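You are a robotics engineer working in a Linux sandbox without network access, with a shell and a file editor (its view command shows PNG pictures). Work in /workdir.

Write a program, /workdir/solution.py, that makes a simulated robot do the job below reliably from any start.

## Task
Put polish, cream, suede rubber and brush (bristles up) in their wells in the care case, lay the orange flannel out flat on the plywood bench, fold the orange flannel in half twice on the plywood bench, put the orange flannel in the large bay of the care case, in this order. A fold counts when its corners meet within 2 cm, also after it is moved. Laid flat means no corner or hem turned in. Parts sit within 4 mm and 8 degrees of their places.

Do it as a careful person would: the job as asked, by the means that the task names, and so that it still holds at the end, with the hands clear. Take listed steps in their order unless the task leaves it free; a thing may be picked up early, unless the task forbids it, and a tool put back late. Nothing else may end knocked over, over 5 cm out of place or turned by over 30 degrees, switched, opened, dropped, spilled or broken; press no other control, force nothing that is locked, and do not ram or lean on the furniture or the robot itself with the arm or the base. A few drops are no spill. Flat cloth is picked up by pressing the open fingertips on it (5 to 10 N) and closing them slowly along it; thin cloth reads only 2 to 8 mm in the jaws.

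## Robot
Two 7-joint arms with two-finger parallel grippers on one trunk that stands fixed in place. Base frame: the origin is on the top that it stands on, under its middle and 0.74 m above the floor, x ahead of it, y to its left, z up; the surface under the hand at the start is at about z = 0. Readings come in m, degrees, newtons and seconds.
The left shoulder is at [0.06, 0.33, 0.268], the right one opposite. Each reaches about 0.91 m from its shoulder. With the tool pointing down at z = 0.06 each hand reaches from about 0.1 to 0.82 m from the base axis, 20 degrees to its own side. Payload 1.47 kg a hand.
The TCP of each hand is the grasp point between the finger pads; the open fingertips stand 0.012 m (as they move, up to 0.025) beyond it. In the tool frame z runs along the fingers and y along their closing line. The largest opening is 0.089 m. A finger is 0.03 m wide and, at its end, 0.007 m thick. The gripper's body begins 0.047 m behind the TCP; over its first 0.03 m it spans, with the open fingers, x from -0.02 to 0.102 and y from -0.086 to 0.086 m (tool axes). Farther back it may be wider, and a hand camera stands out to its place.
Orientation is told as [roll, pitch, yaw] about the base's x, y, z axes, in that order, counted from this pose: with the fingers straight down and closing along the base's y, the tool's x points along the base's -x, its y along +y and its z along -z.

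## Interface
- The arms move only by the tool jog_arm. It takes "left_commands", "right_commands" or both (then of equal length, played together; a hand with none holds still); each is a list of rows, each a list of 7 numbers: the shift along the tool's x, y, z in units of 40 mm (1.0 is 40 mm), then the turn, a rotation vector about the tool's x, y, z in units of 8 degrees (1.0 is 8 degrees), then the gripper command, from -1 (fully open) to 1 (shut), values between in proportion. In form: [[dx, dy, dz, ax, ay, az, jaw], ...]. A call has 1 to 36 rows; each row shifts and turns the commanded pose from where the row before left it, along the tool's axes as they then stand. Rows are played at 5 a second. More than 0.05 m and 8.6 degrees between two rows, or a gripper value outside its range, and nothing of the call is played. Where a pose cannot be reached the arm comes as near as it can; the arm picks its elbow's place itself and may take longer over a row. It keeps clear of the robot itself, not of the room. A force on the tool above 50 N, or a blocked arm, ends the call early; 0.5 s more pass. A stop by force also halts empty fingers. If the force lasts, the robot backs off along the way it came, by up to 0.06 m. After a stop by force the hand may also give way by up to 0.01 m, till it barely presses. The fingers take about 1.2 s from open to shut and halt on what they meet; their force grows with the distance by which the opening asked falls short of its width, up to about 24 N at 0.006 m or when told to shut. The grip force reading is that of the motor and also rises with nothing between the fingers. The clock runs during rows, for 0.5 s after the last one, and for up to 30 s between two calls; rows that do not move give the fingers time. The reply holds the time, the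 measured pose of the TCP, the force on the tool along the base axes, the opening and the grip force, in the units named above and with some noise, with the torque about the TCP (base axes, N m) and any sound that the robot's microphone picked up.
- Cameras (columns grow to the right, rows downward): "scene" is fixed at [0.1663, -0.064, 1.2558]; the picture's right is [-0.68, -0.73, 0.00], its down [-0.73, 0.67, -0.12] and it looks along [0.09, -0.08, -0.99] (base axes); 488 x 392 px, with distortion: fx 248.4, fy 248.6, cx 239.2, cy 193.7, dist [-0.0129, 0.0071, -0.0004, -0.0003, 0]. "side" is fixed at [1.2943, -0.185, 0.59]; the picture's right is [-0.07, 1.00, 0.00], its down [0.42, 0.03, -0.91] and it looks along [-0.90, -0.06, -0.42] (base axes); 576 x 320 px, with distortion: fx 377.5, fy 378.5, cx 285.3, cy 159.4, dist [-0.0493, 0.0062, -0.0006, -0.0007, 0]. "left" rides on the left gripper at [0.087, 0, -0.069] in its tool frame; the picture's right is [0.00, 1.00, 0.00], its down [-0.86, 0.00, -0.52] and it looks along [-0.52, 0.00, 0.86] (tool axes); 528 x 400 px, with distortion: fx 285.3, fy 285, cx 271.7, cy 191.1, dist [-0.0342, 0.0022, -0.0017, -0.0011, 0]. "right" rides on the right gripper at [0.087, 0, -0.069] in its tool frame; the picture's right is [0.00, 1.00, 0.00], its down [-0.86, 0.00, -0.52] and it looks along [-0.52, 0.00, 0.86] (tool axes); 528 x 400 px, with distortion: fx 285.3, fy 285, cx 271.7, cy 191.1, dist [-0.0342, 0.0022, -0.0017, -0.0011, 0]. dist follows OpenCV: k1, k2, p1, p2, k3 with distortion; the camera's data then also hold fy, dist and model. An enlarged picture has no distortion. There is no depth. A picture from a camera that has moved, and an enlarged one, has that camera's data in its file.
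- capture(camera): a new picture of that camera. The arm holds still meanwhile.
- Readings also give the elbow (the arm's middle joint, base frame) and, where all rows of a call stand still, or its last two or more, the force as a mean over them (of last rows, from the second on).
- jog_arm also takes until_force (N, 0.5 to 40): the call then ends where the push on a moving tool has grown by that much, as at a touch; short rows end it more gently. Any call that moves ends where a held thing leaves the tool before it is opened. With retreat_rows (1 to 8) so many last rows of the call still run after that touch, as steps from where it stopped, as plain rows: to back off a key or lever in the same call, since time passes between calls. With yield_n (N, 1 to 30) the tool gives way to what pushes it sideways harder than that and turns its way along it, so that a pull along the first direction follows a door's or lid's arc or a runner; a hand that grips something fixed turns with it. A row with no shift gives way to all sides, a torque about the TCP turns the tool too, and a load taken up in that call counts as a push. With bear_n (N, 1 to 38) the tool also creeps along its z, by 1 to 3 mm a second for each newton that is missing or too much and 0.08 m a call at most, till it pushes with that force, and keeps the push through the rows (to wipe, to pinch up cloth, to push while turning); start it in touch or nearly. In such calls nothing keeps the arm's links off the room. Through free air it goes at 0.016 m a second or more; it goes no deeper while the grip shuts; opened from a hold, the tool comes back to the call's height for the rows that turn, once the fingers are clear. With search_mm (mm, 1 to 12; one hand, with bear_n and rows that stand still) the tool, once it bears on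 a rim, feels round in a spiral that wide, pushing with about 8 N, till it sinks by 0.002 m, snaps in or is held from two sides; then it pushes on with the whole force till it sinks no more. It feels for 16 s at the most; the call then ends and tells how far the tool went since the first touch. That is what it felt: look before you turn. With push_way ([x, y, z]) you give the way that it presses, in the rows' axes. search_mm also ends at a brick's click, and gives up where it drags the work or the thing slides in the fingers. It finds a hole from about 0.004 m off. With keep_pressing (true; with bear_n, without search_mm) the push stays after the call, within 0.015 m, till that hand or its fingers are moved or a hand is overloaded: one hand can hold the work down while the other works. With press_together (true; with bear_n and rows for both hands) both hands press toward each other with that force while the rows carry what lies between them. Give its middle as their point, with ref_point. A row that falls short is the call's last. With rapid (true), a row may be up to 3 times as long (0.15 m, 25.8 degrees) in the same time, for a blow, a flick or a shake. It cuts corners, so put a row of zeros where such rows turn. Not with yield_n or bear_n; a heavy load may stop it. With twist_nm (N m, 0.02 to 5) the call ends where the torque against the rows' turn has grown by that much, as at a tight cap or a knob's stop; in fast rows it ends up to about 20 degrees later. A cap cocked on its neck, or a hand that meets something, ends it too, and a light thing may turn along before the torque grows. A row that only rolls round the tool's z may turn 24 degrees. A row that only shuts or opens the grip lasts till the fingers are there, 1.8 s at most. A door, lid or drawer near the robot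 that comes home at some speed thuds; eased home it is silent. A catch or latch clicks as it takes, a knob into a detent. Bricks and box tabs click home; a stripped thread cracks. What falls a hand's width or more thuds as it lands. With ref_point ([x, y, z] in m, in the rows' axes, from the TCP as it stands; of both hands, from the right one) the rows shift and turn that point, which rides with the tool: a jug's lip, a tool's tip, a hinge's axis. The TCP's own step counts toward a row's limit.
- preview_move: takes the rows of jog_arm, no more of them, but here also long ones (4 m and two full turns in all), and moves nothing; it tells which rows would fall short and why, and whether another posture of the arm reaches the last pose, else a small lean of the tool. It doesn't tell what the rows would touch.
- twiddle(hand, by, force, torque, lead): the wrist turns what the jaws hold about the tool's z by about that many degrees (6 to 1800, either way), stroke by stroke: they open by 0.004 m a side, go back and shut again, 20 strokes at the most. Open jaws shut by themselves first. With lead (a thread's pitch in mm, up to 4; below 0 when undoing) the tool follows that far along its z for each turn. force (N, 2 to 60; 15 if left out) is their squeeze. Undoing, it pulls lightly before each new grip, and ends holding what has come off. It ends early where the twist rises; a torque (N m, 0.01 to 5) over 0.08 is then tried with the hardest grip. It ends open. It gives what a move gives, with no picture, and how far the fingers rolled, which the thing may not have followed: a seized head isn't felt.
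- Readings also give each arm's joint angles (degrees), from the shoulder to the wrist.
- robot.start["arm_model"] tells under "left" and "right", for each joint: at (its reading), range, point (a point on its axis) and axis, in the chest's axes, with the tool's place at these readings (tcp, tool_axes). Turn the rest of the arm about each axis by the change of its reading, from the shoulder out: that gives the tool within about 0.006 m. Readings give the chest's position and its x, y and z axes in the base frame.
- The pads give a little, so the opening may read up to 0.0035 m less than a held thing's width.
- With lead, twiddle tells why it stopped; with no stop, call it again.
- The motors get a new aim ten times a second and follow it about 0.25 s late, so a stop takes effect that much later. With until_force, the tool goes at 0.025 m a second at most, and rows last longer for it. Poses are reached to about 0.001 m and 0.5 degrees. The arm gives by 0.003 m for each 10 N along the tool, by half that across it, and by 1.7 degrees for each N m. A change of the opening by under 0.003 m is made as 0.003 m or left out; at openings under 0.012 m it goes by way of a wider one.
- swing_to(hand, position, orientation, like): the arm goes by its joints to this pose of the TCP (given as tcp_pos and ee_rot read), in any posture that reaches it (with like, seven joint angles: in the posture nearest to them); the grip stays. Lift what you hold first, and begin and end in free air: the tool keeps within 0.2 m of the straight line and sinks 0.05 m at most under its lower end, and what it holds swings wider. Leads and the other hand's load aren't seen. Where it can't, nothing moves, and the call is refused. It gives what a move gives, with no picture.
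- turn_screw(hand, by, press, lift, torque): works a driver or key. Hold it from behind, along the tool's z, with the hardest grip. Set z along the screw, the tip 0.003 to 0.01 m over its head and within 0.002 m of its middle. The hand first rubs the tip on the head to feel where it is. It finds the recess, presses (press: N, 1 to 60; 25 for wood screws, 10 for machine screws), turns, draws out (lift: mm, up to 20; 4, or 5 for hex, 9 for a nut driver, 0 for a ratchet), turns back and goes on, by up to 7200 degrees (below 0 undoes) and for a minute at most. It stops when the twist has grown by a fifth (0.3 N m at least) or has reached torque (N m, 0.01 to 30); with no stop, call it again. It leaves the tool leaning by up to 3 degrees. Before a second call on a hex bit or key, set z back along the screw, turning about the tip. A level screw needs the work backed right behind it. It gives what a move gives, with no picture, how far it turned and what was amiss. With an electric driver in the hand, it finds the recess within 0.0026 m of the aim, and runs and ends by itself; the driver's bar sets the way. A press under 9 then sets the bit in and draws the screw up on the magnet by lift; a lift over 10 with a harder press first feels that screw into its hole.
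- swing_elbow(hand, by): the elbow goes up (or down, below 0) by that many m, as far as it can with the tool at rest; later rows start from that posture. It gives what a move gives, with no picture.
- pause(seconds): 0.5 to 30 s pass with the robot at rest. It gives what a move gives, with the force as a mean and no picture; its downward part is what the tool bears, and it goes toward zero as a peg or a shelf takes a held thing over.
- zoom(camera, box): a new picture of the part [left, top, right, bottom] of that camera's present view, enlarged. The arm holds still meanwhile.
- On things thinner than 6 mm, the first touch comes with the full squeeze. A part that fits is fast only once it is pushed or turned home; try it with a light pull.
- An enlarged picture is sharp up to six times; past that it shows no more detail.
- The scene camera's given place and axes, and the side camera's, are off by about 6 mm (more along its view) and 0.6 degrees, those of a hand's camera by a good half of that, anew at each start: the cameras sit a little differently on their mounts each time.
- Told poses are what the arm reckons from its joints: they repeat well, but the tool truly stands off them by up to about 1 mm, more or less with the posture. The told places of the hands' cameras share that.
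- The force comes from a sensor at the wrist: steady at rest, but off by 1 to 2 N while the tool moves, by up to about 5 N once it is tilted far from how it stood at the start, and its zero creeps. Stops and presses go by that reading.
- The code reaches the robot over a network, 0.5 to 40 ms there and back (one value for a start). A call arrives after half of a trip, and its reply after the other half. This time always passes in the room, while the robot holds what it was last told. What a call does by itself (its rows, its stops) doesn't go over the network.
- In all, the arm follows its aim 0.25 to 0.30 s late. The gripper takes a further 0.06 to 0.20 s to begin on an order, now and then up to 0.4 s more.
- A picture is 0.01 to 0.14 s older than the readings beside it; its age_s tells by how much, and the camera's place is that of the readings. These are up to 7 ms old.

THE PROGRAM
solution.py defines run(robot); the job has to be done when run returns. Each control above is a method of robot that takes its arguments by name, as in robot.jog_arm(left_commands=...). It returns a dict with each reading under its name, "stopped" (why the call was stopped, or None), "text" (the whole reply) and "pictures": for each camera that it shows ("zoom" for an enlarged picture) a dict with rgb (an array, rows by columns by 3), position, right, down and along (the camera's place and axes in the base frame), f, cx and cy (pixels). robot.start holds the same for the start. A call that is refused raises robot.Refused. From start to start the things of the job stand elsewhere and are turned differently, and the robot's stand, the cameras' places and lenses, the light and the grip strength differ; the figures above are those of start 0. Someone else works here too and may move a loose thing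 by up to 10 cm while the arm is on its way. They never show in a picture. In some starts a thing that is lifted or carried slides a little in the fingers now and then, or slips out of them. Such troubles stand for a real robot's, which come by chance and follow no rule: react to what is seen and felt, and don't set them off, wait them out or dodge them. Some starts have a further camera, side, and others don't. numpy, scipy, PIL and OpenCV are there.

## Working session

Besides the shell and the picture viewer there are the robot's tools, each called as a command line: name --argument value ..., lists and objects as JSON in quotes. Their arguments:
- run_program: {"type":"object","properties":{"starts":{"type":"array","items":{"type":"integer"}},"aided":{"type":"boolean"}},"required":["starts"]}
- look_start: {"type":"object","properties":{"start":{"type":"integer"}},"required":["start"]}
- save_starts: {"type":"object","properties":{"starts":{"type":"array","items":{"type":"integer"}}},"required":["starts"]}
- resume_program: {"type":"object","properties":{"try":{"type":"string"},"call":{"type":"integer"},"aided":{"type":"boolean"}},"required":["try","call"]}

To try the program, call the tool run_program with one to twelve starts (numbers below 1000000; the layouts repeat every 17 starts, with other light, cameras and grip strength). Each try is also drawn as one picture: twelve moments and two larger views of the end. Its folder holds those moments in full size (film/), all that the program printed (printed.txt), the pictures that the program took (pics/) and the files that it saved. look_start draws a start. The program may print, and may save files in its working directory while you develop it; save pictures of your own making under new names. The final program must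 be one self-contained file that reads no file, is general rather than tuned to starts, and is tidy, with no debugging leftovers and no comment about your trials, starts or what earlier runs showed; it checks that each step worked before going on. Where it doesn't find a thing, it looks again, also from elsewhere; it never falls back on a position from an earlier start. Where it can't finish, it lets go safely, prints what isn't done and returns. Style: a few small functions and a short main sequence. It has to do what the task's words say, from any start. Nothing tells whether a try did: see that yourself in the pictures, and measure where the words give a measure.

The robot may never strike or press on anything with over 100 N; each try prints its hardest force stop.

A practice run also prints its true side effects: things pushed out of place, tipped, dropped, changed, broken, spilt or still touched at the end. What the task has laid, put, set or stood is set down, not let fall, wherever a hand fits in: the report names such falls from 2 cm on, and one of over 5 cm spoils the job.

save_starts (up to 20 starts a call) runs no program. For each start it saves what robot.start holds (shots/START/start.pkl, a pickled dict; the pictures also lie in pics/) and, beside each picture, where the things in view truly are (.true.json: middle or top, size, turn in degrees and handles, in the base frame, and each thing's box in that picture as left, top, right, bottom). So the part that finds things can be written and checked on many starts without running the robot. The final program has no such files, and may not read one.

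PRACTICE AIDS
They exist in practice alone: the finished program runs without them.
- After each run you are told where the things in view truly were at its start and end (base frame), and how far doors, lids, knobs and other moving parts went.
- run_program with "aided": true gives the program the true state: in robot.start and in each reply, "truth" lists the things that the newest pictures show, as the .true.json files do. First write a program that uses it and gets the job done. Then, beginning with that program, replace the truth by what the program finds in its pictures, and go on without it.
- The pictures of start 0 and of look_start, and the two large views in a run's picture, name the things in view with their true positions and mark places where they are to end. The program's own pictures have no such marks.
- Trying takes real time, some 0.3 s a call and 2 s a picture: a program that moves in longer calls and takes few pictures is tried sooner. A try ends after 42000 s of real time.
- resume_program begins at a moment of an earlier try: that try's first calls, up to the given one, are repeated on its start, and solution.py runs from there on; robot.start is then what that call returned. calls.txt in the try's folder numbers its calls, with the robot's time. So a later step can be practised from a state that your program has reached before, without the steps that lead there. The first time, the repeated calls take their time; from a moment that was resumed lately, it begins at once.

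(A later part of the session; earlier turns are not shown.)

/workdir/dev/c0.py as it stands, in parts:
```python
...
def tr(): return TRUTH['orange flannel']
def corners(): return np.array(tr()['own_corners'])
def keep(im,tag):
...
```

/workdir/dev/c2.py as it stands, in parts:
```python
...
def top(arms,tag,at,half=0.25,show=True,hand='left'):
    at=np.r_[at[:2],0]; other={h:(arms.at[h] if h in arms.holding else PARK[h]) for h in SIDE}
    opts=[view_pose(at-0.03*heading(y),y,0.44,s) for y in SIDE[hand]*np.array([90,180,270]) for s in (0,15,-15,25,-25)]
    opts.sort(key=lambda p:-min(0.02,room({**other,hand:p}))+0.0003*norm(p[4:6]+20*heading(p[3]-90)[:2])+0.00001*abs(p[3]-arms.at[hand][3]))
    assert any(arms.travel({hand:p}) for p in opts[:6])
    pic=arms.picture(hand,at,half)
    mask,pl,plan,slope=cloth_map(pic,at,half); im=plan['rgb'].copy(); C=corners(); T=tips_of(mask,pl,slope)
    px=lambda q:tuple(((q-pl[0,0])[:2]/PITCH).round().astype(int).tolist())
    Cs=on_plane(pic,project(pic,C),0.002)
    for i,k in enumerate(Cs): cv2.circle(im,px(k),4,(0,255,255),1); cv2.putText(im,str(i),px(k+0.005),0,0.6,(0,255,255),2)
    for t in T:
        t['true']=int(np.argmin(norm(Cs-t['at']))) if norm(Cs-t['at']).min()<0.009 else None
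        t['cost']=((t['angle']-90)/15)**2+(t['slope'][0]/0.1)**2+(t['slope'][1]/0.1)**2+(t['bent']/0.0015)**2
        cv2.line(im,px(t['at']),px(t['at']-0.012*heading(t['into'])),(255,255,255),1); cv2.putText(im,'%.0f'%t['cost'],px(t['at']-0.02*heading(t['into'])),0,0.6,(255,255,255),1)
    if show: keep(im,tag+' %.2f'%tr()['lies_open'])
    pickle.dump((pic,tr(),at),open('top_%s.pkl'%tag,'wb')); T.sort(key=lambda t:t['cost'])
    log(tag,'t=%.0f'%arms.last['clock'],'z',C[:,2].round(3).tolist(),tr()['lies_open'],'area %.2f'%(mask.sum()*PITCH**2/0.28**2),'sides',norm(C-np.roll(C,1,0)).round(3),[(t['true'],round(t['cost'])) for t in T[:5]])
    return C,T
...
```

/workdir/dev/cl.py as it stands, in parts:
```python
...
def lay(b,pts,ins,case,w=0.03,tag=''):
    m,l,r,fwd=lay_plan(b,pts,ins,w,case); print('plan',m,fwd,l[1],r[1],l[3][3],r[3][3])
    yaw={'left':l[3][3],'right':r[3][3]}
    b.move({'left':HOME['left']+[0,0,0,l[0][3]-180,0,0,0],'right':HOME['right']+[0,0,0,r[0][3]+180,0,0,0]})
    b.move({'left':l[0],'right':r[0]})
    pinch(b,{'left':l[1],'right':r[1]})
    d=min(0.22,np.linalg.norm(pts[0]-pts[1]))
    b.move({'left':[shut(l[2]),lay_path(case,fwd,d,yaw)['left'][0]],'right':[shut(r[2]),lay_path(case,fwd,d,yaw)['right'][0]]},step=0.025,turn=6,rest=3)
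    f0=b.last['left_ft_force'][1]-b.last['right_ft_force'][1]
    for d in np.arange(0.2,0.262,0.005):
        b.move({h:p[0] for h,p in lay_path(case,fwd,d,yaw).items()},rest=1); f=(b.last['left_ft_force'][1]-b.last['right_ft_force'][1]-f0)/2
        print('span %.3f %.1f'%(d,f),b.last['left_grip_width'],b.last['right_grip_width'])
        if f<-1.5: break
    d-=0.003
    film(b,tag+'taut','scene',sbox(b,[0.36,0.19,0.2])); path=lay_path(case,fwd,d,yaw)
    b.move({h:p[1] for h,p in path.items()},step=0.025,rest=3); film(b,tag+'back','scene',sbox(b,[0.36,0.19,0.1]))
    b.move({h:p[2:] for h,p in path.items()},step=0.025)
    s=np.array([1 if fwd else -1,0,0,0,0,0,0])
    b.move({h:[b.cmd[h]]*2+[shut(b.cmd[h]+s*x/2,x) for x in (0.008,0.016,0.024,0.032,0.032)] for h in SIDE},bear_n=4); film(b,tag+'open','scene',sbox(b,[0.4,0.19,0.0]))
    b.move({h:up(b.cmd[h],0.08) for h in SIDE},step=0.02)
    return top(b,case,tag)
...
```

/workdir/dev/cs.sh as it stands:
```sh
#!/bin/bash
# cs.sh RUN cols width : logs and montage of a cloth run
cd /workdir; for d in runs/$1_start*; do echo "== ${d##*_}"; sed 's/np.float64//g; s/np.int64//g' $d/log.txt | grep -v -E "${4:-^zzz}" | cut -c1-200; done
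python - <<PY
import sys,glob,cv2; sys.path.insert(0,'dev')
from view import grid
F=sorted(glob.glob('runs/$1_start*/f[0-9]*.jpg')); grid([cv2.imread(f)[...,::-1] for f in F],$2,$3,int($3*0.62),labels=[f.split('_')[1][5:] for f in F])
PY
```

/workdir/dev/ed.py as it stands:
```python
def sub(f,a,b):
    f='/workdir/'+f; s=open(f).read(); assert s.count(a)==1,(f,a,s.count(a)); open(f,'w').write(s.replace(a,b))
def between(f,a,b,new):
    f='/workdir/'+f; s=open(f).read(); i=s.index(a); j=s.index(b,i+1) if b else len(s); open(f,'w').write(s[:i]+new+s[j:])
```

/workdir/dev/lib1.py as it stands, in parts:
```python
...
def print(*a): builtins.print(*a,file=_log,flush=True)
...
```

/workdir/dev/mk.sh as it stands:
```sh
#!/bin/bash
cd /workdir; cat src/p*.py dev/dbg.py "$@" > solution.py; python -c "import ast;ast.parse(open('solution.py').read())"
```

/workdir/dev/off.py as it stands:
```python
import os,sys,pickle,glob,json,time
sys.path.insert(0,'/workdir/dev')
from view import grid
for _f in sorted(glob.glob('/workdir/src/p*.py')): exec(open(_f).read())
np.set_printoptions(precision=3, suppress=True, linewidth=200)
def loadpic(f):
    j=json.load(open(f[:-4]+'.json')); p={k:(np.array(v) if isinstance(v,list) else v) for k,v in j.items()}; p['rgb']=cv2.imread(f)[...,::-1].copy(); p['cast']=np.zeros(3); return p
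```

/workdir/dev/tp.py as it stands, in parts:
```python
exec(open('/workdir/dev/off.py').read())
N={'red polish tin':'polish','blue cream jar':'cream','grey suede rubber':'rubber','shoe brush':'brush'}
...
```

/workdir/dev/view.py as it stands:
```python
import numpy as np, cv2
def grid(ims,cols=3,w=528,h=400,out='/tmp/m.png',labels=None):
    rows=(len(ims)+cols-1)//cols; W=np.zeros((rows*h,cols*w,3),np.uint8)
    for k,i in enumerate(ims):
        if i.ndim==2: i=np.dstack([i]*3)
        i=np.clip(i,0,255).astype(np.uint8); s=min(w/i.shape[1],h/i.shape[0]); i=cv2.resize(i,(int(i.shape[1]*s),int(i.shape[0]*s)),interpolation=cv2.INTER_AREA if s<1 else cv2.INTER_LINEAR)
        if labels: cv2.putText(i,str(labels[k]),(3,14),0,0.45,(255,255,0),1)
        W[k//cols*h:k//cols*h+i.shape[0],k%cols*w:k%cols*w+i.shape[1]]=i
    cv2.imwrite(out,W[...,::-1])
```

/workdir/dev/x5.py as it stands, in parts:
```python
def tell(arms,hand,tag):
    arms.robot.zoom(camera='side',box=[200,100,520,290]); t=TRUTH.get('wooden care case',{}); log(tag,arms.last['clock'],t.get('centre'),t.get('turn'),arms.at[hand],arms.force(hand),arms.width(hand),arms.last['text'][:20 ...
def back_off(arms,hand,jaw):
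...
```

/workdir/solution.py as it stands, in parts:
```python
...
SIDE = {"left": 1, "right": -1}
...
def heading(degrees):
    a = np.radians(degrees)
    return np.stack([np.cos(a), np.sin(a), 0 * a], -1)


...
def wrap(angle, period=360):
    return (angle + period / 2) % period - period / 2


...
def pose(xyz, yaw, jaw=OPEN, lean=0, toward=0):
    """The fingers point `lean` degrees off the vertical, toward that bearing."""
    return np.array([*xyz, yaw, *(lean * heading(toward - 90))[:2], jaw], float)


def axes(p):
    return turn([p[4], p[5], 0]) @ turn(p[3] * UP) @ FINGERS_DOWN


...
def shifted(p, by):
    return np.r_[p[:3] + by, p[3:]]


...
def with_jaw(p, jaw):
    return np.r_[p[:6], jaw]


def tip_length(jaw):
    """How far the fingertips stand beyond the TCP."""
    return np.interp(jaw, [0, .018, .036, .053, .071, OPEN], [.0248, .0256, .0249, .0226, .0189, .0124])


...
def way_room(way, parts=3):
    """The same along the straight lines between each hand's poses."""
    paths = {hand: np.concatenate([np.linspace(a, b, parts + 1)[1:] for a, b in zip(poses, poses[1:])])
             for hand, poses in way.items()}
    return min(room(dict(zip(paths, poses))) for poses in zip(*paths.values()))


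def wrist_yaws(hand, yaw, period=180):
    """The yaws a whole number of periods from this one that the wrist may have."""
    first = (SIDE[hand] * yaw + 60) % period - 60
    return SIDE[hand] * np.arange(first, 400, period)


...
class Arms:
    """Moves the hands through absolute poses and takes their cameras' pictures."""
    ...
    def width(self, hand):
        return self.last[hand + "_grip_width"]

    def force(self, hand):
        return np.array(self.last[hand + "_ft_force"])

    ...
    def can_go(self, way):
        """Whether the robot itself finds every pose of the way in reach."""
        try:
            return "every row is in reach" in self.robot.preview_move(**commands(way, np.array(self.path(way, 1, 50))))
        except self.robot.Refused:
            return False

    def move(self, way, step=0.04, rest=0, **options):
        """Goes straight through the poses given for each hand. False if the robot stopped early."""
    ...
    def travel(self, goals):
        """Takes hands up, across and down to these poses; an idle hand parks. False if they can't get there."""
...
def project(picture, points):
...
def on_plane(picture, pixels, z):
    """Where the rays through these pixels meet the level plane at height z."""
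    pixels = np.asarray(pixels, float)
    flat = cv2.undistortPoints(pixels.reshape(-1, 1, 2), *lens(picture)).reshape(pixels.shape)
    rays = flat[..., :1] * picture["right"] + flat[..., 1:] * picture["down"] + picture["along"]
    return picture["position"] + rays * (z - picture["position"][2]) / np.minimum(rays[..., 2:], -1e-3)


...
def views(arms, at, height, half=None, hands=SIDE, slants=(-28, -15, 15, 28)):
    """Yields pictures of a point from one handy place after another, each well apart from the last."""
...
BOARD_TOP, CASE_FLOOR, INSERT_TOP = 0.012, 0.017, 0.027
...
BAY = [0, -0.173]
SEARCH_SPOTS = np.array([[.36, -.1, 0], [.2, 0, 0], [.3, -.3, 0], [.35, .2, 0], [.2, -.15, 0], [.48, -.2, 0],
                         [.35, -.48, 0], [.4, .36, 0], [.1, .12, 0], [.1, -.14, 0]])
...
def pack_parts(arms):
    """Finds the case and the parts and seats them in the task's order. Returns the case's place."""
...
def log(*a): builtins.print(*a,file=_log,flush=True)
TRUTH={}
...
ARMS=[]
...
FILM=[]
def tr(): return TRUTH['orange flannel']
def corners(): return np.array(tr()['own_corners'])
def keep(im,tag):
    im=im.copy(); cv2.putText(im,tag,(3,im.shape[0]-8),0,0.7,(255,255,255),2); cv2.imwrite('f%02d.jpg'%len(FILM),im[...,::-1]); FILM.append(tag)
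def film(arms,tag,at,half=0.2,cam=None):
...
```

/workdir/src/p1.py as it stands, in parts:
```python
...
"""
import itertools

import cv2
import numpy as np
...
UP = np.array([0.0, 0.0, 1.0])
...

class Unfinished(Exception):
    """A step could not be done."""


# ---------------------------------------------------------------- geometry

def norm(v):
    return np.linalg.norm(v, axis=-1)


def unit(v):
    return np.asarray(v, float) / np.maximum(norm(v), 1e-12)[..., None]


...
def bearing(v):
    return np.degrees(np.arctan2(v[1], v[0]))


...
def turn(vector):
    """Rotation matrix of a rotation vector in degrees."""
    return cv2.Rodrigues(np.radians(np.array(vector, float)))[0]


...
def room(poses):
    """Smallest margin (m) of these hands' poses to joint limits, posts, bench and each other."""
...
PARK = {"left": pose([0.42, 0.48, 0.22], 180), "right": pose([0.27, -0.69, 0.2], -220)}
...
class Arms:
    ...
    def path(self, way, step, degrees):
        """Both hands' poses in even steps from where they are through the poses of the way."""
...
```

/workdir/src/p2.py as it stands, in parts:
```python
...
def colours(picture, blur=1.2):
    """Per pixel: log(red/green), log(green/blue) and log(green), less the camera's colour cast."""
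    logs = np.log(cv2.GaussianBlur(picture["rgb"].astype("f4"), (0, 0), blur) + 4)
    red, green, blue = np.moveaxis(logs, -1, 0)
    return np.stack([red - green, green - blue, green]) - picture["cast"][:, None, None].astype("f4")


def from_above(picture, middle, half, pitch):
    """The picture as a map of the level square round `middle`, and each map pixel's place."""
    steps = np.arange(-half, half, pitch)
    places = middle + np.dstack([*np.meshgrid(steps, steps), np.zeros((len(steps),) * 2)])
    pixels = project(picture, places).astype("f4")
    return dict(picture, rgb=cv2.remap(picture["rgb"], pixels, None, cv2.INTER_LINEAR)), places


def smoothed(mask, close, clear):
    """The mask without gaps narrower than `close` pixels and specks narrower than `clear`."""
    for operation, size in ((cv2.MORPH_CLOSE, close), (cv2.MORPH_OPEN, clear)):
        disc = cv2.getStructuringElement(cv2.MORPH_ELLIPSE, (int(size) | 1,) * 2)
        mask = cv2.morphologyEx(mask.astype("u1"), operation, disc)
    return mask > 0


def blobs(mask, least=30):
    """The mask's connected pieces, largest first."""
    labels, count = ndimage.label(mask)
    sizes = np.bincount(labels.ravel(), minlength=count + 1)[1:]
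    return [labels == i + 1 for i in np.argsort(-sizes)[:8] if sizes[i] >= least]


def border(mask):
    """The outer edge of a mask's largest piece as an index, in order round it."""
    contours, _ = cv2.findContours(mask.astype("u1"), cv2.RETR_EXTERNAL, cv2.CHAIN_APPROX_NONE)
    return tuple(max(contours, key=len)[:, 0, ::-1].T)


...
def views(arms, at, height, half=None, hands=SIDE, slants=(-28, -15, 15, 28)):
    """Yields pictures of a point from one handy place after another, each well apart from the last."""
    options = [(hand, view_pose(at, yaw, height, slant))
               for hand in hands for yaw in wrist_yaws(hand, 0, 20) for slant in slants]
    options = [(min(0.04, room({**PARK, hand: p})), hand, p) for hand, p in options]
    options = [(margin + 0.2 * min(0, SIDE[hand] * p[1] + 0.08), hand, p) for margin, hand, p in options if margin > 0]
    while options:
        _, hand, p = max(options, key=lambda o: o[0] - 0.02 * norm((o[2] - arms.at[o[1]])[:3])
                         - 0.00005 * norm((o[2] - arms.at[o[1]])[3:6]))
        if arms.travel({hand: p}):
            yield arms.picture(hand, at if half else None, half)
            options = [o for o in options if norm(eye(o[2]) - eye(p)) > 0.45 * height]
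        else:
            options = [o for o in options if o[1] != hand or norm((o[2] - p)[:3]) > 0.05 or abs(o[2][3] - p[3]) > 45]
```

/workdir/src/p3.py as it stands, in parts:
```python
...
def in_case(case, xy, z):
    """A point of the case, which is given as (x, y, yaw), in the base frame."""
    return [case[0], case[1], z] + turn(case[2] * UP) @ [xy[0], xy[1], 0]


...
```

```bash
cd /workdir; python - <<'EOF'
import sys; sys.path.insert(0,'dev')
from ed import *
sub('src/p1.py',"import itertools\n","import itertools\nfrom collections import namedtuple\n")
sub('src/p1.py','''class Unfinished(Exception):
    """A step could not be done."""
''','''class Unfinished(Exception):
    """A step could not be done."""


class Mishap(Exception):
    """A move or a grip went wrong; the step can be tried again."""
''')
sub('src/p1.py',"\n\n\n\ndef row","\n\n\ndef row")
sub('src/p2.py',"""    options = [(min(0.04, room({**PARK, hand: p})), hand, p) for hand, p in options]
""","""    others = {**PARK, **{hand: arms.at[hand] for hand in arms.holding}}
    options = [(min(0.04, room({**others, hand: p})), hand, p) for hand, p in options if hand not in arms.holding]
""")
EOF
cat > src/p5.py <<'EOF'
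# ---------------------------------------------------------------- seeing the flannel and the bench

FLANNEL = 0.288  # its side
PITCH = 0.001  # of its maps
OUT = 45  # the way out over the bench's cut corner
Site = namedtuple("Site", "case edge place")  # the case, the cut corner's middle, the flat flannel's middle
Tip = namedtuple("Tip", "at into doubt")  # a corner of an outline; the doubt is small for one of the cloth's own
Flannel = namedtuple("Flannel", "middle yaw size dent outline tips")  # the box round it, and how well it fills it


def orange_in(picture, middle, half, case):
    """A map round `middle`: the flannel's mask (None if it is not there), and each pixel's place and steepness."""
    plan, places = from_above(picture, middle, half, PITCH)
    rg, gb, _ = colours(plan, 0.8)
    by_case = (np.abs((places - in_case(case, [0, -0.1], 0)) @ turn(case[2] * UP))[..., :2] < [0.125, 0.195]).all(2)
    patches = blobs(smoothed((rg > 0.31) & (~by_case | (gb > 0.45)), 3, 5), 900)
    mask = max(patches, key=lambda patch: (gb[patch] > 0.5).sum(), default=None)
    if mask is None or (gb[mask] > 0.5).sum() < 500:
        return None, places, None
    return ndimage.binary_fill_holes(mask), places, np.clip(np.percentile(gb[mask], 85) - gb, 0, 1)


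def outline_of(mask, places):
    """Points a millimetre apart round a mask, anticlockwise."""
    points = ndimage.gaussian_filter1d(places[border(mask)], 1.0, axis=0, mode="wrap")
    points = points[::int(np.sign(np.cross(points, np.roll(points, -1, 0))[:, 2].sum())) or 1]
    points = np.r_[points, points[:1]]
    along = np.r_[0, np.cumsum(norm(np.diff(points, axis=0)))]
    return np.stack([np.interp(np.arange(0, along[-1], 0.001), along, axis) for axis in points.T], 1)


def straight(points):
    """The direction of a row of points, and how far they stray from it."""
    offsets = points - points.mean(0)
    way = np.linalg.svd(offsets, full_matrices=False)[2][0]
    return way * np.sign(way @ offsets[-1]), norm(np.cross(offsets, way)).max()


def tips_of(outline, places, steepness):
    """The outline's corners. The cloth's own are square, with straight hems, and lie level; they come first."""
    before, after = unit(outline - np.roll(outline, 14, 0)), unit(np.roll(outline, -14, 0) - outline)
    bend = np.degrees(np.arctan2(np.cross(before, after)[:, 2], (before * after).sum(1)))
    tips = []
    for i in np.flatnonzero((bend == ndimage.maximum_filter1d(bend, 29, mode="wrap")) & (bend > 45)):
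        ways, strays = zip(*(straight(outline[(i + way * np.arange(4, 30)) % len(outline)]) for way in (1, -1)))
        distance = norm(places - outline[i])
        slopes = [steepness[distance <= max(reach, distance.min())].mean() / 0.1 for reach in (0.02, 0.05)]
        skew = np.degrees(np.arcsin(np.clip(ways[0] @ ways[1], -1, 1))) / 15
        tips.append(Tip(outline[i] * [1, 1, 0], bearing(sum(ways)), norm([skew, max(strays) / 0.0015, *slopes]) ** 2))
    return sorted(tips, key=lambda tip: tip.doubt)


def flannel_in(picture, middle, half, case):
    """The flannel as this picture shows it round `middle`, or None."""
    mask, places, steepness = orange_in(picture, middle, half, case)
    if mask is None:
        return None
    outline, inner = outline_of(mask, places), ndimage.binary_erosion(mask, iterations=2)
    box = (x, y), size, yaw = cv2.minAreaRect(outline[:, :2].astype("f4") * 1000)
    corners = cv2.boxPoints(box) / 1000
    rim = np.linspace(corners, np.roll(corners, 1, 0), 20).reshape(-1, 1, 2)
    return Flannel(np.array([x / 1000, y / 1000, 0]), yaw + 90 * (size[0] < size[1]), np.sort(size)[::-1] / 1000,
                   norm(rim - outline[:, :2]).min(1).max(), outline, tips_of(outline, places[inner], steepness[inner]))
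EOF
cat > /tmp/t.py <<'EOF'
exec(open('/workdir/dev/off.py').read())
rows=[]
for f in sorted(glob.glob('runs/0[234]*/top_*.pkl')):
    pic,t,at=pickle.load(open(f,'rb')); C=np.array(t['own_corners'])
    if 'k' in f.split('/')[-1]: continue
    F=flannel_in(pic,np.r_[at[:2],0.002],0.25,np.array([0.44,-0.11,0]))
    if F is None: print(f,None); continue
    g=sorted(round(1000*norm(C[i]-C[j])) for i,j in itertools.combinations(range(4),2))
    if t['lies_open']>0.8 or (f[5:8]>='039'): rows.append((t['lies_open'],f[5:].replace('_start','/').replace('/top_',' ')[:-4],(F.size*1000).round(),round(F.dent*1000),g[:2] if t['lies_open']>0.3 else g[-1],[round(x.doubt) for x in F.tips[:5]],(C[:,2]*1000).round()))
for r in sorted(rows,key=lambda r:-r[0]): print(*r)
EOF
python /tmp/t.py
```

```text
(no output)
```

```bash
cd /workdir; sed -i "s/if 'k' in f.split('\/')\[-1\]: continue/if 'top_k' in f: continue/" /tmp/t.py; python /tmp/t.py
```

```text
0.99 026/0 s7 [304. 303.] 25 [276, 281] [0, 3, 5, 7, 14] [2. 1. 9. 9.]
0.97 031/0 end [301. 300.] 30 [267, 277] [0, 2, 3] [7. 1. 1. 1.]
0.96 026/0 s1 [303. 295.] 18 [276, 281] [1, 1, 5, 9] [4. 3. 1. 1.]
0.96 027/0 flat [304. 291.] 21 [279, 281] [0, 1, 3, 4] [4. 3. 1. 1.]
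0.96 031/0/top/ [304. 291.] 21 [279, 281] [0, 1, 3, 4] [4. 3. 1. 1.]
0.92 025/0 s1 [313. 297.] 24 [279, 282] [1, 1, 1, 17] [13.  3. 21.  3.]
0.92 026/0 s0 [314. 297.] 25 [279, 282] [1, 1, 1, 18] [13.  3. 21.  3.]
0.89 026/0 s2 [307. 277.] 13 [233, 274] [2, 2, 3, 8, 10] [6. 1. 1. 2.]
0.89 026/0 s4 [301. 292.] 27 [222, 279] [2, 2, 3, 4] [15.  1. 12. 20.]
0.88 026/0 s3 [302. 285.] 23 [222, 274] [1, 3, 3, 12, 13] [12.  1.  1. 12.]
0.88 026/0 s5 [304. 284.] 23 [234, 260] [1, 2, 3, 6, 15] [15. 14. 10. 14.]
0.52 039/0 e0 [307. 160.] 14 [10, 29] [0, 1, 2, 4] [1. 3. 7. 1.]
0.52 039/0 e1 [306. 157.] 12 [11, 35] [0, 1, 2, 4] [1. 2. 8. 2.]
0.52 040/0 e0 [306. 160.] 13 [12, 27] [0, 1, 3, 4] [1. 3. 6. 1.]
0.51 039/0 e2 [305. 152.] 10 [9, 26] [1, 1, 2, 3] [1. 3. 6. 1.]
0.51 040/0 e1 [304. 157.] 13 [10, 24] [0, 1, 3, 3] [1. 3. 8. 1.]
0.51 041/0 fs1 [296. 151.] 10 [5, 12] [1, 2, 4, 6] [ 1.  8.  0. -4.]
0.5 040/0 e3 [303. 150.] 10 [7, 12] [1, 1, 1, 2] [1. 8. 7. 1.]
0.5 041/0 fs0 [304. 151.] 10 [7, 12] [1, 1, 1, 2] [1. 8. 7. 1.]
0.49 039/0 e3 [289. 151.] 10 [42, 49] [0, 1, 1, 1] [13.  7.  4.  5.]
0.49 040/0 e2 [304. 149.] 12 [11, 18] [1, 2, 4, 4] [1. 7. 6. 1.]
0.26 041/0 cs0 [155. 153.] 8 12 [0, 1, 1, 3] [1. 3. 4. 8.]
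0.26 041/0 cs1 [154. 153.] 7 11 [0, 1, 1, 2] [1. 3. 4. 8.]
0.26 041/0 fend [155. 153.] 7 12 [0, 1, 1, 2] [1. 3. 4. 8.]
```

```bash
cd /workdir; cat >> src/p5.py <<'EOF'


def find_flannel(arms, case, guess):
    """Looks down on the flannel, first where it should be and then all over the bench."""
    for spot in [guess, *SEARCH_SPOTS[::-1], guess]:
        for _ in range(4):
            picture = next(views(arms, spot, 0.48, 0.24, slants=(0,)), None) or next(views(arms, spot, 0.4), None)
            flannel = picture and flannel_in(picture, spot + 0.002 * UP, 0.3, case)
            if not flannel:
                break
            if norm(flannel.middle - spot) < 0.04:
                return flannel
            spot = flannel.middle
    raise Unfinished("the flannel was not found")


def has_shape(flannel, folds):
    """Whether the flannel lies as it should after so many folds, with no corner or hem turned in."""
    least, most, dent = [([282, 282], [315, 312], 26), ([282, 140], [310, 156], 15), ([140, 140], [160, 158], 12)][folds]
    size = flannel.size * 1000
    return (size > least).all() and (size < most).all() and flannel.dent * 1000 < dent


def corner_of(flannel, way):
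    """The flannel's outermost point on this bearing."""
    return flannel.outline[np.argmax(flannel.outline @ heading(way))] * [1, 1, 0]


def lower_corner(picture, hand, guess, case):
    """The far corner of the half that lies on the bench, on this hand's side; None if it does not lie open."""
    mask, places, _ = orange_in(picture, guess + 0.002 * UP, 0.09, case)
    if mask is None:
        return None
    points = places[mask][:, :2] * [1, SIDE[hand]]
    tip = points[np.argmax(points.sum(1))]
    corner = np.array([np.median([points[np.abs(points[:, 1 - axis] - tip[1 - axis] + back) < PITCH, axis].max(initial=-1)
                                  for back in np.arange(0.008, 0.045, 0.003)]) for axis in (0, 1)])
    return np.r_[corner * [1, SIDE[hand]], 0] if norm(corner - tip) < 0.015 else None


def cut_corner_in(picture, middle):
    """The middle of the bench's cut far left corner, or None if the picture does not show it."""
    plan, places = from_above(picture, middle, 0.22, PITCH)
    rg, gb, _ = colours(plan)
    wood = blobs(smoothed(rg + gb > 0.25, 5, 21), 20000)
    if not wood:
        return None
    rim = outline_of(wood[0], places)
    front, cut, left = ((rim @ heading(way)) for way in (0, OUT, 90))
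    x, out, y = (np.median(far[far > far.max() - 0.006]) for far in (front, cut, left))
    length = np.sqrt(2) * (x + y) - 2 * out
    on_cut = np.count_nonzero(np.abs(cut - out) < 0.003) * 0.001
    if length < 0.1 or on_cut < 0.7 * length or max(x - middle[0], y - middle[1]) > 0.2:
        return None
    return np.array([x, y, 0]) - length / 2 * heading(OUT)


def find_site(arms, case):
    """Measures the bench's cut corner, where the flannel can be gripped by its faces, and the free place beside it."""
    for aside in ([0, 0.4], [0, 0.48], [-0.06, 0.34], [0.05, 0.44], [0, 0.56], [0, 0.3]):
        spot = np.r_[case[:2] + aside, 0]
        for picture in itertools.islice(views(arms, spot, 0.4, hands=["left"], slants=(0,)), 2):
            edge = cut_corner_in(picture, spot)
            if edge is not None:
                place = edge - [0.105, 0.21, 0]
                return Site(case, edge, np.maximum(place, [0, case[1] + 0.24, 0]))
    raise Unfinished("the bench's corner was not found")


EOF
cat > src/p6.py <<'EOF'
# ---------------------------------------------------------------- holding the flannel

EMPTY, ONE_LAYER = 0.0013, 0.0039  # the most that the jaws read with nothing, and with a pleat of one layer
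PINCH, FLAP, MARGIN = 0.034, 0.03, 0.017  # a pinch's opening, and how far it lies from the hem and from the side
HANGING = FLANNEL - FLAP - 0.008  # the length below a pinched hem


def touching(point, yaw, jaw=0, lean=0, toward=0):
    """The pose with the lowest edge of the fingertips at a point."""
    p = pose(point, yaw, jaw, lean, toward)
    tool = axes(p)
    return shifted(p, tool[:, 0] * np.clip(0.06 * tool[2, 0], -0.011, 0.011) - tool[:, 2] * tip_length(jaw))


def with_finger_still(p, jaw, way):
    """The jaws open to this width by moving only the finger that lies toward `way`."""
    line = axes(p)[:, 1]
    return with_jaw(shifted(p, line * np.sign(line @ way) * (jaw - p[6]) / 2), jaw)


def raised(p, by):
    return shifted(p, by * UP)


def held_at(hand, point, yaw):
    """The shut fingertips at a point, leaning as far as the arm needs to reach it."""
    out, high = (point - [0.06, 0.33 * SIDE[hand], 0]) * [1, 1, 0], min(1, point[2] / 0.25)
    beyond = norm(out) - np.clip(norm(out), 0.25 + 0.14 * high, 0.66 - 0.16 * high)
    return touching(point, yaw, 0, np.clip(190 * beyond, -40, 40), bearing(out))


def pinches(hand, point, line, jaw=PINCH):
    """Yields (cost, pose) of the ways to stand both fingertips on a point, to shut along this bearing."""
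    for yaw, lean in itertools.product(wrist_yaws(hand, line + 90), (0, 12, -12, 24, -24)):
        p = touching(point, yaw, jaw, lean, yaw)
        if room({hand: p}) > 0:
            yield 0.0006 * abs(lean), p


def go(arms, way, **options):
    """A move that has to go through with the flannel still in the jaws that held it."""
    if not arms.move(way, **options) or any(arms.width(hand) < EMPTY for hand in arms.holding):
        raise Mishap


def begin(arms, options):
    """Takes the hands to the start of the roomiest of their (cost, way) options. Returns those ways, or None."""
    plans = [dict(zip(options, choice)) for choice in itertools.product(*options.values())]
    plans = [(sum(cost for cost, _ in plan.values()), {hand: way for hand, (_, way) in plan.items()}) for plan in plans]
    plans = [(min(0.02, way_room(ways, 2)) - cost, ways) for cost, ways in plans]
    for merit, ways in sorted(plans, key=lambda plan: -plan[0])[:5]:
        starts = {hand: way[0] for hand, way in ways.items() if hand not in arms.holding}
        if merit > -0.015 and arms.travel(starts) and arms.can_go({hand: way[1:] for hand, way in ways.items()}):
            return ways
    return None


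def press(arms, poses, force):
    """Stands the fingertips on the cloth."""
    arms.move({hand: raised(p, 0.02) for hand, p in poses.items()}, step=0.012, until_force=force)
    arms.move({hand: arms.at[hand] for hand in poses}, rest=5, bear_n=force)


def pinch(arms, poses, thickest=ONE_LAYER):
    """Presses the open fingertips on the cloth, shuts them slowly along it and lifts the pleat."""
    go(arms, {hand: raised(p, 0.05) for hand, p in poses.items()})
    press(arms, poses, 6)
    jaws = [PINCH, PINCH, *np.linspace(PINCH, 0.009, 5), 0, 0, 0]
    arms.move({hand: [with_jaw(arms.at[hand], jaw) for jaw in jaws] for hand in poses}, bear_n=7)
    arms.holding |= set(poses)
    if not all(EMPTY < arms.width(hand) < thickest for hand in poses):
        raise Mishap
    go(arms, {hand: raised(arms.at[hand], 0.035) for hand in poses}, step=0.01, rest=2)


def unpinch(arms, way, pull=0):
    """Stands the pinching fingers down and opens them toward `way`, which draws the pleats out flat."""
    hands = {hand: with_jaw(arms.at[hand], 0) for hand in arms.holding}
    arms.holding.clear()
    arms.move(hands, rest=2, bear_n=5)
    jaws = [0, *np.linspace(0.009, PINCH + 0.006, 7), PINCH + 0.006]
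    arms.move({hand: [with_finger_still(arms.at[hand], jaw, way) for jaw in jaws] for hand in hands}, bear_n=5)
    if pull:
        arms.move({hand: shifted(arms.at[hand], pull * way) for hand in hands}, step=0.005, bear_n=4)
    arms.move({hand: raised(arms.at[hand], 0.05) for hand in hands}, step=0.015)


def let_go(arms):
    """Lowers whatever the hands hold till they touch down, and opens them there."""
    for hand in sorted(arms.holding):
        arms.move({hand: np.r_[arms.at[hand][:2], min(0.09, arms.at[hand][2]), arms.at[hand][3:]]}, step=0.02)
    for hand in sorted(arms.holding):
        arms.move({hand: np.r_[arms.at[hand][:2], 0.028, arms.at[hand][3:]]}, step=0.005, until_force=4)
        arms.move({hand: [with_jaw(arms.at[hand], jaw) for jaw in (0.01, 0.02, 0.03, 0.04)]}, rest=2)
        arms.move({hand: raised(arms.at[hand], 0.05)}, step=0.015)
    arms.holding.clear()


def hem_way(middle, span, yaws, steps, spin=0):
    """The ways of hands that carry a hem of this span through (ahead, height) steps from a point."""
    return {hand: [held_at(hand, middle + turn(spin * UP) @ [x, SIDE[hand] * span / 2, z], yaw + spin) for x, z in steps]
            for hand, yaw in yaws.items()}


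def stretch(arms, span):
    """Draws the hands apart till the hem between them is taut. Returns their distance."""
    slack = arms.force("right")[1] - arms.force("left")[1]
    while span < 0.285 and arms.force("right")[1] - arms.force("left")[1] < slack + 3:
        go(arms, {hand: shifted(arms.at[hand], [0, 0.003 * SIDE[hand], 0]) for hand in SIDE}, rest=2)
        span += 0.006
    return span - 0.005


def hang_up(arms, tips, ahead, middle, steps):
    """Pinches two corners and holds their hem taut at the first step. Returns span and yaws, or None if out of reach."""
    options = {}
    for hand, tip in tips.items():
        side, hem = tip.into - 45 * ahead * SIDE[hand], tip.into + 45 * ahead * SIDE[hand]
        grips = pinches(hand, tip.at + MARGIN * heading(hem) + FLAP * heading(side), side)
        options[hand] = [(cost, [raised(p, 0.08 * (hand not in arms.holding)), p, raised(p, 0.05),
                                 *hem_way(middle, 0.24, {hand: p[3] + wrap(90 + 90 * ahead - side)}, steps)[hand]])
                         for cost, p in ([(0, arms.at[hand])] if hand in arms.holding else grips)]
    ways = begin(arms, options)
    if ways is None:
        return None
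    pinch(arms, {hand: way[1] for hand, way in ways.items() if hand not in arms.holding})
    yaws = {hand: way[-1][3] for hand, way in ways.items()}
    span = min(0.22, norm((arms.at["left"] - arms.at["right"])[:2]) - 0.01)
    go(arms, hem_way(middle, span, yaws, steps[:1]), step=0.025, rest=3)
    return stretch(arms, span), yaws


# ---------------------------------------------------------------- laying the flannel flat

TRAIL = [(-0.30, 0.39), (-0.36, 0.375), (-0.30, 0.335), (-0.2, 0.24), (-0.09, 0.09), (-0.04, 0.03), (0, 0.012)]
SPREAD = [(-0.10, 0.325), (-0.15, 0.285), (-0.155, 0.25), (-0.10, 0.215), (-0.03, 0.16), (0.05, 0.07),
          (0.085, 0.032), (0.092, 0.018), (0.088, 0.005)]


def share_a_hem(a, b, slack=30):
    """Whether two tips lie as the two ends of one hem would."""
    apart = a.at - b.at
    turns = np.array([wrap(a.into - bearing(-apart)), wrap(b.into - bearing(apart))])
    return 0.21 < norm(apart) < 0.305 and turns.prod() < 0 and (np.abs(np.abs(turns) - 45) < slack).all()


def spread(arms, site, left, right):
    """Lifts the flannel by two corners and lays it down by drawing it over the bench. False if out of reach."""
    ahead = 1 if abs(wrap(right.into + 90 - bearing(left.at - right.at))) > 90 else -1
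    steps = [(ahead * x, z) for x, z in SPREAD]
    hung = hang_up(arms, {"left": left, "right": right}, ahead, site.place, steps)
    if hung:
        go(arms, hem_way(site.place, *hung, steps[1:]), step=0.018)
        unpinch(arms, np.array([ahead, 0, 0]), 0.02)
    return bool(hung)


def trail_way(end, yaw):
    return [held_at("left", end + [0, y, z], yaw) for y, z in TRAIL]


def trail(arms, end, tips, thickest):
    """Lifts the flannel by the first tip in the left hand's reach and draws it out toward `end`. Holds on."""
    for tip in tips:
        ways = begin(arms, {"left": [
            (cost + 0.00002 * abs(yaw - 180), [raised(p, 0.08), p, raised(p, 0.05), *trail_way(end, yaw)])
            for cost, p in pinches("left", tip.at + 0.027 * heading(tip.into), tip.into)
            for yaw in wrist_yaws("left", p[3] + 270 - tip.into, 360)]})
        if ways:
            pinch(arms, {"left": ways["left"][1]}, thickest)
            go(arms, {"left": ways["left"][3]}, step=0.025, rest=3)
            return go(arms, {"left": ways["left"][4:]}, step=0.02)
    raise Mishap


def second_corners(arms, site, held):
    """The tips that may be the next corner along a hem from the held one, the likeliest first."""
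    middle = held.at - [0, 0.19, 0]
    picture = next(views(arms, middle, 0.4, 0.2, slants=(0, -15, 15, -28, 28)), None)
    flannel = picture and flannel_in(picture, middle + 0.002 * UP, 0.25, site.case)
    return [tip for tip in (flannel.tips if flannel else []) if 0.19 < norm(tip.at - held.at) < 0.3
            and 15 < abs(wrap(tip.into - bearing(held.at - tip.at))) < 80]


def flatten(arms, site, flannel, shake):
    """One try at laying the flannel flat: by two corners in view, or by one and the next that then shows."""
    end = np.array([0.38, site.place[1] + 0.19, 0])
    if shake:
        trail(arms, end, [Tip(flannel.middle, way, 0) for way in flannel.yaw + np.array([0, 90])], 0.02)
        return unpinch(arms, heading(90))
    pairs = [sorted(pair, key=lambda tip: -tip.at[1]) for pair in itertools.combinations(flannel.tips, 2)
             if max(tip.doubt for tip in pair) < 8 and share_a_hem(*pair)]
    pairs = sorted(pairs, key=lambda pair: pair[0].doubt + pair[1].doubt)
    if any(spread(arms, site, left, right) for left, right in pairs if left.at[1] - right.at[1] > 0.12):
        return None
    trail(arms, end, flannel.tips, 0.02)
    held, yaw = Tip(end + [0, 0.027, 0], 270, 0), arms.at["left"][3]
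    for twist, doubt in ((150, 7), (-150, 12), (None, np.inf)):
        if any(spread(arms, site, held, tip) for tip in second_corners(arms, site, held) if tip.doubt < doubt):
            return None
        if twist:
            way = trail_way(end, yaw)
            way[0:0] = [raised(way[-1], 0.05), way[0], held_at("left", end + [0, *TRAIL[0]], np.clip(yaw + twist, 0, 320))]
            go(arms, {"left": way}, step=0.02)
    return unpinch(arms, heading(90))


# ---------------------------------------------------------------- folding the flannel

REACH = 0.042  # from the pinch to the hem, once the pleat is drawn out
TOP = FLANNEL / 2 - REACH
LAY = [(0, HANGING + 0.055), (0.02, HANGING + 0.025), (-0.02, HANGING - 0.012), (-0.06, HANGING - 0.045),
       (-0.11, HANGING - 0.095)]
RETURN = [(-TOP - 0.006, TOP + 0.004), (-0.7 * TOP, 0.93 * TOP), (-0.3 * TOP, 0.66 * TOP),
          (0.002, 0.036), (0.007, 0.018), (0, 0.005)]


def lower_hem(arms, site, middle):
    """The middle and the slant of the hem that lies on the bench, seen by both hands' cameras."""
    left, right = (lower_corner(arms.picture(hand), hand, middle + [0, SIDE[hand] * FLANNEL / 2, 0], site.case)
                   for hand in SIDE)
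    if left is None or right is None or abs(norm(left - right) - FLANNEL) > 0.025:
        raise Mishap
    return (left + right) / 2, bearing(left - right) - 90


def fold_once(arms, site, flannel):
    """Lifts the far hem, lays the lower half on the bench and brings the hem back over it on to the other hem."""
    yaw, hem = wrap(flannel.yaw, 90), site.place + [0.065, 0, 0]
    tips = {hand: Tip(corner_of(flannel, yaw + 45 * side), yaw + 45 * side + 180, 0) for hand, side in SIDE.items()}
    hung = hang_up(arms, tips, 1, hem, LAY)
    if not hung:
        raise Mishap
    go(arms, hem_way(hem, *hung, LAY[1:]), step=0.015, rest=2)
    for steps in (RETURN[:3], RETURN[3:]):
        hem, spin = lower_hem(arms, site, hem)
        go(arms, hem_way(hem - REACH * heading(spin), *hung, steps, spin), step=0.01, rest=2)
    unpinch(arms, heading(spin))


def slide(arms, flannel, goal, spin):
    """Presses the open fingertips lightly on the folded flannel and slides it to a place, turning it."""
    ways = begin(arms, {"left": [
        (cost + 0.00002 * abs(p[3] - 180), [raised(p, 0.08), p, touching(goal, p[3] + spin, p[6])])
        for line in (0, 90) for cost, p in pinches("left", flannel.middle, flannel.yaw + line, 0.07) if not cost]})
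    if ways is None:
        raise Mishap
    _, start, end = ways["left"]
    press(arms, {"left": start}, 4)
    arms.move({"left": np.r_[end[:2], arms.at["left"][2], end[3:]]}, step=0.008, rest=2, bear_n=4)
    go(arms, {"left": raised(arms.at["left"], 0.04)}, step=0.015)


def slide_to_edge(arms, site, flannel, folds, side):
    """Slides the flannel till the side that faces this way juts over the cut corner. Returns that side and its length."""
    for _ in range(5):
        if not has_shape(flannel, folds):
            break
        side += wrap(flannel.yaw - side, 90)
        along = np.percentile((flannel.outline - flannel.middle) @ heading(side), [8, 92])
        goal = site.edge + (OVERHANG - along[1]) * heading(OUT)
        off = (flannel.middle - goal) @ turn(OUT * UP)
        if (np.abs(off[:2]) < [0.003, 0.008]).all() and abs(wrap(OUT - side)) < 2.5:
            return [flannel.middle + end * heading(side) for end in along]
        slide(arms, flannel, goal, wrap(OUT - side))
        flannel, side = find_flannel(arms, site.case, goal), OUT
    raise Mishap


OVERHANG, CLEAR = 0.024, 0.004  # of the cloth's hem and of the lower fingertip, beyond the bench's edge


def grip_faces(arms, site, hem, least):
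    """Brings one finger up from below the jutting hem and shuts the other on it. Returns the fingertips' place."""
    out = heading(OUT)
    tip = hem - ((hem - site.edge) @ out - CLEAR) * out
    way = [with_finger_still(touching(tip + beyond * out + z * UP, OUT + 90, 0, 50, OUT + 180), jaw, UP)
           for beyond, z, jaw in ((0.035, 0.1, 0.06), (0.035, -0.032, 0.06), (0, -0.032, 0.06), (0, -0.012, 0.045),
                                  (0, 0.002, 0.03), (0, 0.005, 0.009), (0, 0.005, 0))]
    if not (arms.travel({"left": way[0]}) and arms.can_go({"left": way[1:]})):
        raise Mishap
    go(arms, {"left": way[1]}, step=0.02)
    go(arms, {"left": way[2]}, step=0.012, rest=2)
    go(arms, {"left": way[3:]}, step=0.006, rest=5)
    if arms.width("left") < least:
        arms.move({"left": way[-2::-1]}, step=0.012)
        raise Mishap
    arms.holding.add("left")
    return tip


def slip_off(arms, way, along):
    """Lifts the upper finger off the cloth and draws the lower one out from under it."""
    arms.holding.clear()
    arms.move({"left": [with_finger_still(way, jaw, UP) for jaw in (0.01, 0.02, 0.03)]}, rest=2)
    arms.move({"left": [shifted(arms.at["left"], along + 0.004 * UP),
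                        shifted(arms.at["left"], 1.3 * along + 0.055 * UP)]}, step=0.008)


def fold_again(arms, site, flannel):
    """Grips one end of the strip at the bench's cut corner and turns it over on to the other end."""
    far, hem = slide_to_edge(arms, site, flannel, 1, OUT + wrap(flannel.yaw - OUT, 180))
    tip = grip_faces(arms, site, hem, 0.0019)
    end = far + hem - tip
    way = [touching(tip + part * (end - tip) + z * UP, OUT + 90, 0, lean, OUT + 180) for part, z, lean in (
        (0.03, 0.025, 45), (0.2, 0.075, 25), (0.5, 0.115, 0), (0.75, 0.075, -25), (0.93, 0.03, -38), (1, 0.012, -40))]
    go(arms, {"left": way}, step=0.012, rest=2)
    slip_off(arms, way[-1], -0.03 * heading(OUT))


def put_in_bay(arms, site, flannel):
    """Grips the four hems at the bench's cut corner, carries the flannel over and lays it in the large bay."""
    far, hem = slide_to_edge(arms, site, flannel, 2, OUT + 180)
    tip = grip_faces(arms, site, hem, 0.004)
    body, yaw = norm(far - tip), site.case[2]
    end = in_case(site.case, np.add(BAY, [0, body - norm(hem - far) / 2]), CASE_FLOOR)
    way = [touching(tip - back * heading(OUT) + z * UP, OUT + 90, 0, lean, OUT + 180)
           for back, z, lean in ((0.005, 0.03, 45), (0.04, 0.1, 25), (0.08, 0.19, 10))]
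    way += [touching(end + y * heading(yaw + 90) + z * UP, yaw + 180, 0, lean, yaw - 90) for y, z, lean in (
        (0.05, body + 0.07, 25), (0.01 - body, body + 0.05, 35), (-0.005 - body, body + 0.015, 35),
        (0.025 - body, body - 0.015, 35), (-0.03, 0.04, 25), (0, 0.012, 20))]
    go(arms, {"left": way[:3]}, step=0.012)
    go(arms, {"left": way[3:6]}, step=0.015, rest=4)
    go(arms, {"left": way[6:]}, step=0.01, rest=2)
    slip_off(arms, way[-1], 0.02 * heading(yaw + 90))


def lies_in_bay(flannel, case):
    local = (flannel.outline - in_case(case, BAY, 0)) @ turn(case[2] * UP)
    return np.abs(local[:, :2]).max() < 0.105


def pack_flannel(arms, case):
    """Lays the flannel flat, folds it twice and puts it in the bay, looking at it after each step."""
    site, folds, tries = find_site(arms, case), None, 0
    guess = site.place
    for _ in range(40):
        flannel = find_flannel(arms, site.case, guess)
        if folds == 2 and lies_in_bay(flannel, site.case):
            return
        was_folded = bool(folds)
        folds = next((n for n in ([0] if folds is None else [folds, min(folds + 1, 2)]) if has_shape(flannel, n)), None)
        tries = tries + 1 if folds is None else 0
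        try:
            if folds is None:
                guess = site.place
                flatten(arms, site, flannel, was_folded or tries % 5 == 0)
            else:
                guess = [site.place, site.edge - 0.19 * heading(OUT), in_case(site.case, BAY, 0)][folds]
                [fold_once, fold_again, put_in_bay][folds](arms, site, flannel)
        except Mishap:
            let_go(arms)
    raise Unfinished("the flannel does not lie folded in the large bay")


# ---------------------------------------------------------------- the job

def run(robot):
    arms = Arms(robot)
    try:
        pack_flannel(arms, pack_parts(arms))
    except (Unfinished, robot.Refused) as reason:
        let_go(arms)
        print("Not finished:", reason)
    arms.travel({})
EOF
cat > dev/d2.py <<'EOF'
import traceback
FILM=[]
def tr(): return TRUTH.get('orange flannel')
def corners(): return np.array(tr()['own_corners']) if tr() else np.zeros((4,3))
def keep(im,tag):
    im=im.copy(); cv2.putText(im,tag,(3,im.shape[0]-8),0,0.7*im.shape[0]/330,(255,255,255),2); cv2.imwrite('f%02d.jpg'%len(FILM),im[...,::-1]); FILM.append(tag)
def truth_text():
    if not tr(): return ''
    C=corners(); o=tr()['lies_open']; g=sorted(round(1000*norm(C[i]-C[j])) for i,j in itertools.combinations(range(4),2))
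    if 0.4<o<0.6 and g[1]<70:
        P=sorted(itertools.combinations(range(4),2),key=lambda p:norm(C[p[0]]-C[p[1]]))[:2]; P.sort(key=lambda p:-C[p[0]][1])
        return 'open %.2f top-low %s'%(o,[(np.sign(C[j][2]-C[i][2]+1e-6)*(C[j]-C[i])*1000).round().astype(int).tolist() for i,j in P])
    return 'open %.2f g %s z %s'%(o,g[-1] if g[-1]<70 else g[:2],(C[:,2]*1000).round().astype(int).tolist())
LASTF=[None]
_fi=flannel_in
def flannel_in(picture,middle,half,case):
    r=_fi(picture,middle,half,case); LASTF[0]=(picture,middle,r); return r
def show(tag):
    picture,middle,r=LASTF[0]
    if r is None: keep(picture['rgb'],tag+' none'); return
    half=max(0.12,r.size[0]*0.68); plan,pl=from_above(picture,r.middle+0.002*UP,half,half/165); im=plan['rgb'].copy(); px=lambda q:tuple(((q-pl[0,0])[:2]/(half/165)).round().astype(int).tolist())
    if tr():
        for i,k in enumerate(on_plane(picture,project(picture,corners()),0.002)): cv2.circle(im,px(k),3,(0,255,255),1)
    for t in r.tips[:6]: cv2.putText(im,'%.0f'%t.doubt,px(t.at-0.012*heading(t.into)),0,0.5,(255,255,255),1)
    n=len(FILM); keep(im,'%d %s %.2f'%(n,tag,tr()['lies_open'] if tr() else 0)); pickle.dump((picture,tr(),middle),open('top_%02d%s.pkl'%(n,tag),'wb'))
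    log('#%d %s t%.0f'%(n,tag,ARMS[0].robot.clock),(r.size*1000).round().astype(int).tolist(),'dent %.0f'%(r.dent*1000),[k for k in range(3) if has_shape(r,k)],truth_text())
_ff=find_flannel
def find_flannel(*a): r=_ff(*a); show('f'); return r
_sc=second_corners
def second_corners(*a): r=_sc(*a); show('k'); log('   seconds',[round(t.doubt) for t in r]); return r
def mishap_logged(name):
    f=globals()[name]
    def g(*a):
        log(name,a[3] if len(a)>3 else '')
        try: return f(*a)
        except Mishap as e:
            tb=traceback.extract_tb(e.__traceback__); log('  MISHAP t%.0f'%ARMS[0].robot.clock,'>'.join('%s:%d'%(t.name,t.lineno) for t in tb[1:] if t.name!='g'),[a[0].width(h) for h in SIDE]); raise
    globals()[name]=g
for _n in ('flatten','fold_once','fold_again','put_in_bay'): mishap_logged(_n)
_pi=pinch
def pinch(arms,poses,*a): _pi(arms,poses,*a); log('   pinched',{h[0]:arms.width(h) for h in poses})
_st=stretch
def stretch(arms,s): r=_st(arms,s); log('   span %.3f'%r); return r
_be=begin
def begin(arms,o):
    r=_be(arms,o)
    if r is None: log('   no plan',{h:len(x) for h,x in o.items()})
    return r
_lc=lower_corner; NL=[0]
def lower_corner(picture,hand,guess,case):
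    r=_lc(picture,hand,guess,case); C=corners(); c=C[np.argmin(norm(C-guess))]; NL[0]+=1; pickle.dump((picture,hand,guess,case,c),open('low%02d.pkl'%NL[0],'wb'))
    log('   low',hand[0],c.round(3).tolist(),None if r is None else ((r-c)[:2]*1000).round().tolist()); return r
_fs=find_site
def find_site(arms,case):
    r=_fs(arms,case); c=np.array(TRUTH['wooden care case']['centre']) if 'wooden care case' in TRUTH else np.r_[case[:2]-[0,0.1],0]
    log('site',case.round(3),'edge err out/along',((r.edge-c-[0.1005,0.5675,0])@turn(45*UP)*1000)[:2].round(1),'cast',arms.cast,'mount',arms.mount); return r
_gf=grip_faces
def grip_faces(arms,*a): r=_gf(arms,*a); log('   faces',arms.width('left'),arms.force('left')); return r
_run=run
def run(robot):
    _run(robot); log('END t%.0f'%ARMS[0].robot.clock,truth_text())
EOF
dev/mk.sh dev/d2.py; sed -i 's/^#!\/bin\/bash/#!\/bin\/bash/' dev/cs.sh; python -c "exec(open('/workdir/solution.py').read())" ; rm -f log.txt; python - <<'EOF'
exec(open('/workdir/dev/off.py').read())
for f in sorted(glob.glob('runs/040*/turn_*.pkl')):
    pics,t,at=pickle.load(open(f,'rb')); C=np.array(t['own_corners'])
    for h in SIDE:
        g=np.array([0.512,0.2+SIDE[h]*0.144,0]); c=C[np.argmin(norm(C-g))]; r=lower_corner(pics[h],h,g,np.array([0.442,-0.06,0])); print(f[-6:],h,c,None if r is None else (r-c)*1000)
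for f in ['runs/041_start0/top_fs1.pkl','runs/041_start0/top_cs1.pkl','runs/040_start0/top_e0.pkl']:
    pic,t,at=pickle.load(open(f,'rb')); print(cut_corner_in(pic,np.r_[at[:2],0]))
EOF
```

```text
z0.pkl left [0.535 0.328 0.018] [  8.  13. -18.]
z0.pkl right [0.525 0.047 0.001] [ 4. -1. -1.]
z2.pkl left [0.52  0.338 0.001] None
z2.pkl right [0.521 0.048 0.001] [ 2. -2. -1.]
z3.pkl left [0.53  0.324 0.002] [ 0.  9. -2.]
z3.pkl right [0.477 0.042 0.001] [12.  4. -1.]
[0.558 0.427 0.   ]
None
None
```

```bash
cd /workdir; python - <<'EOF'
exec(open('/workdir/dev/off.py').read())
ims=[]
for f in sorted(glob.glob('runs/040*/turn_*.pkl')):
    pics,t,at=pickle.load(open(f,'rb')); C=np.array(t['own_corners'])
    for h in SIDE:
        im=pics[h]['rgb'].copy()
        for u in project(pics[h],C*[1,1,0]): cv2.circle(im,tuple(u.astype(int).tolist()),4,(0,255,255),1)
        ims.append(im)
grid(ims,3,480,364)
EOF
```

```text
(no output)
```

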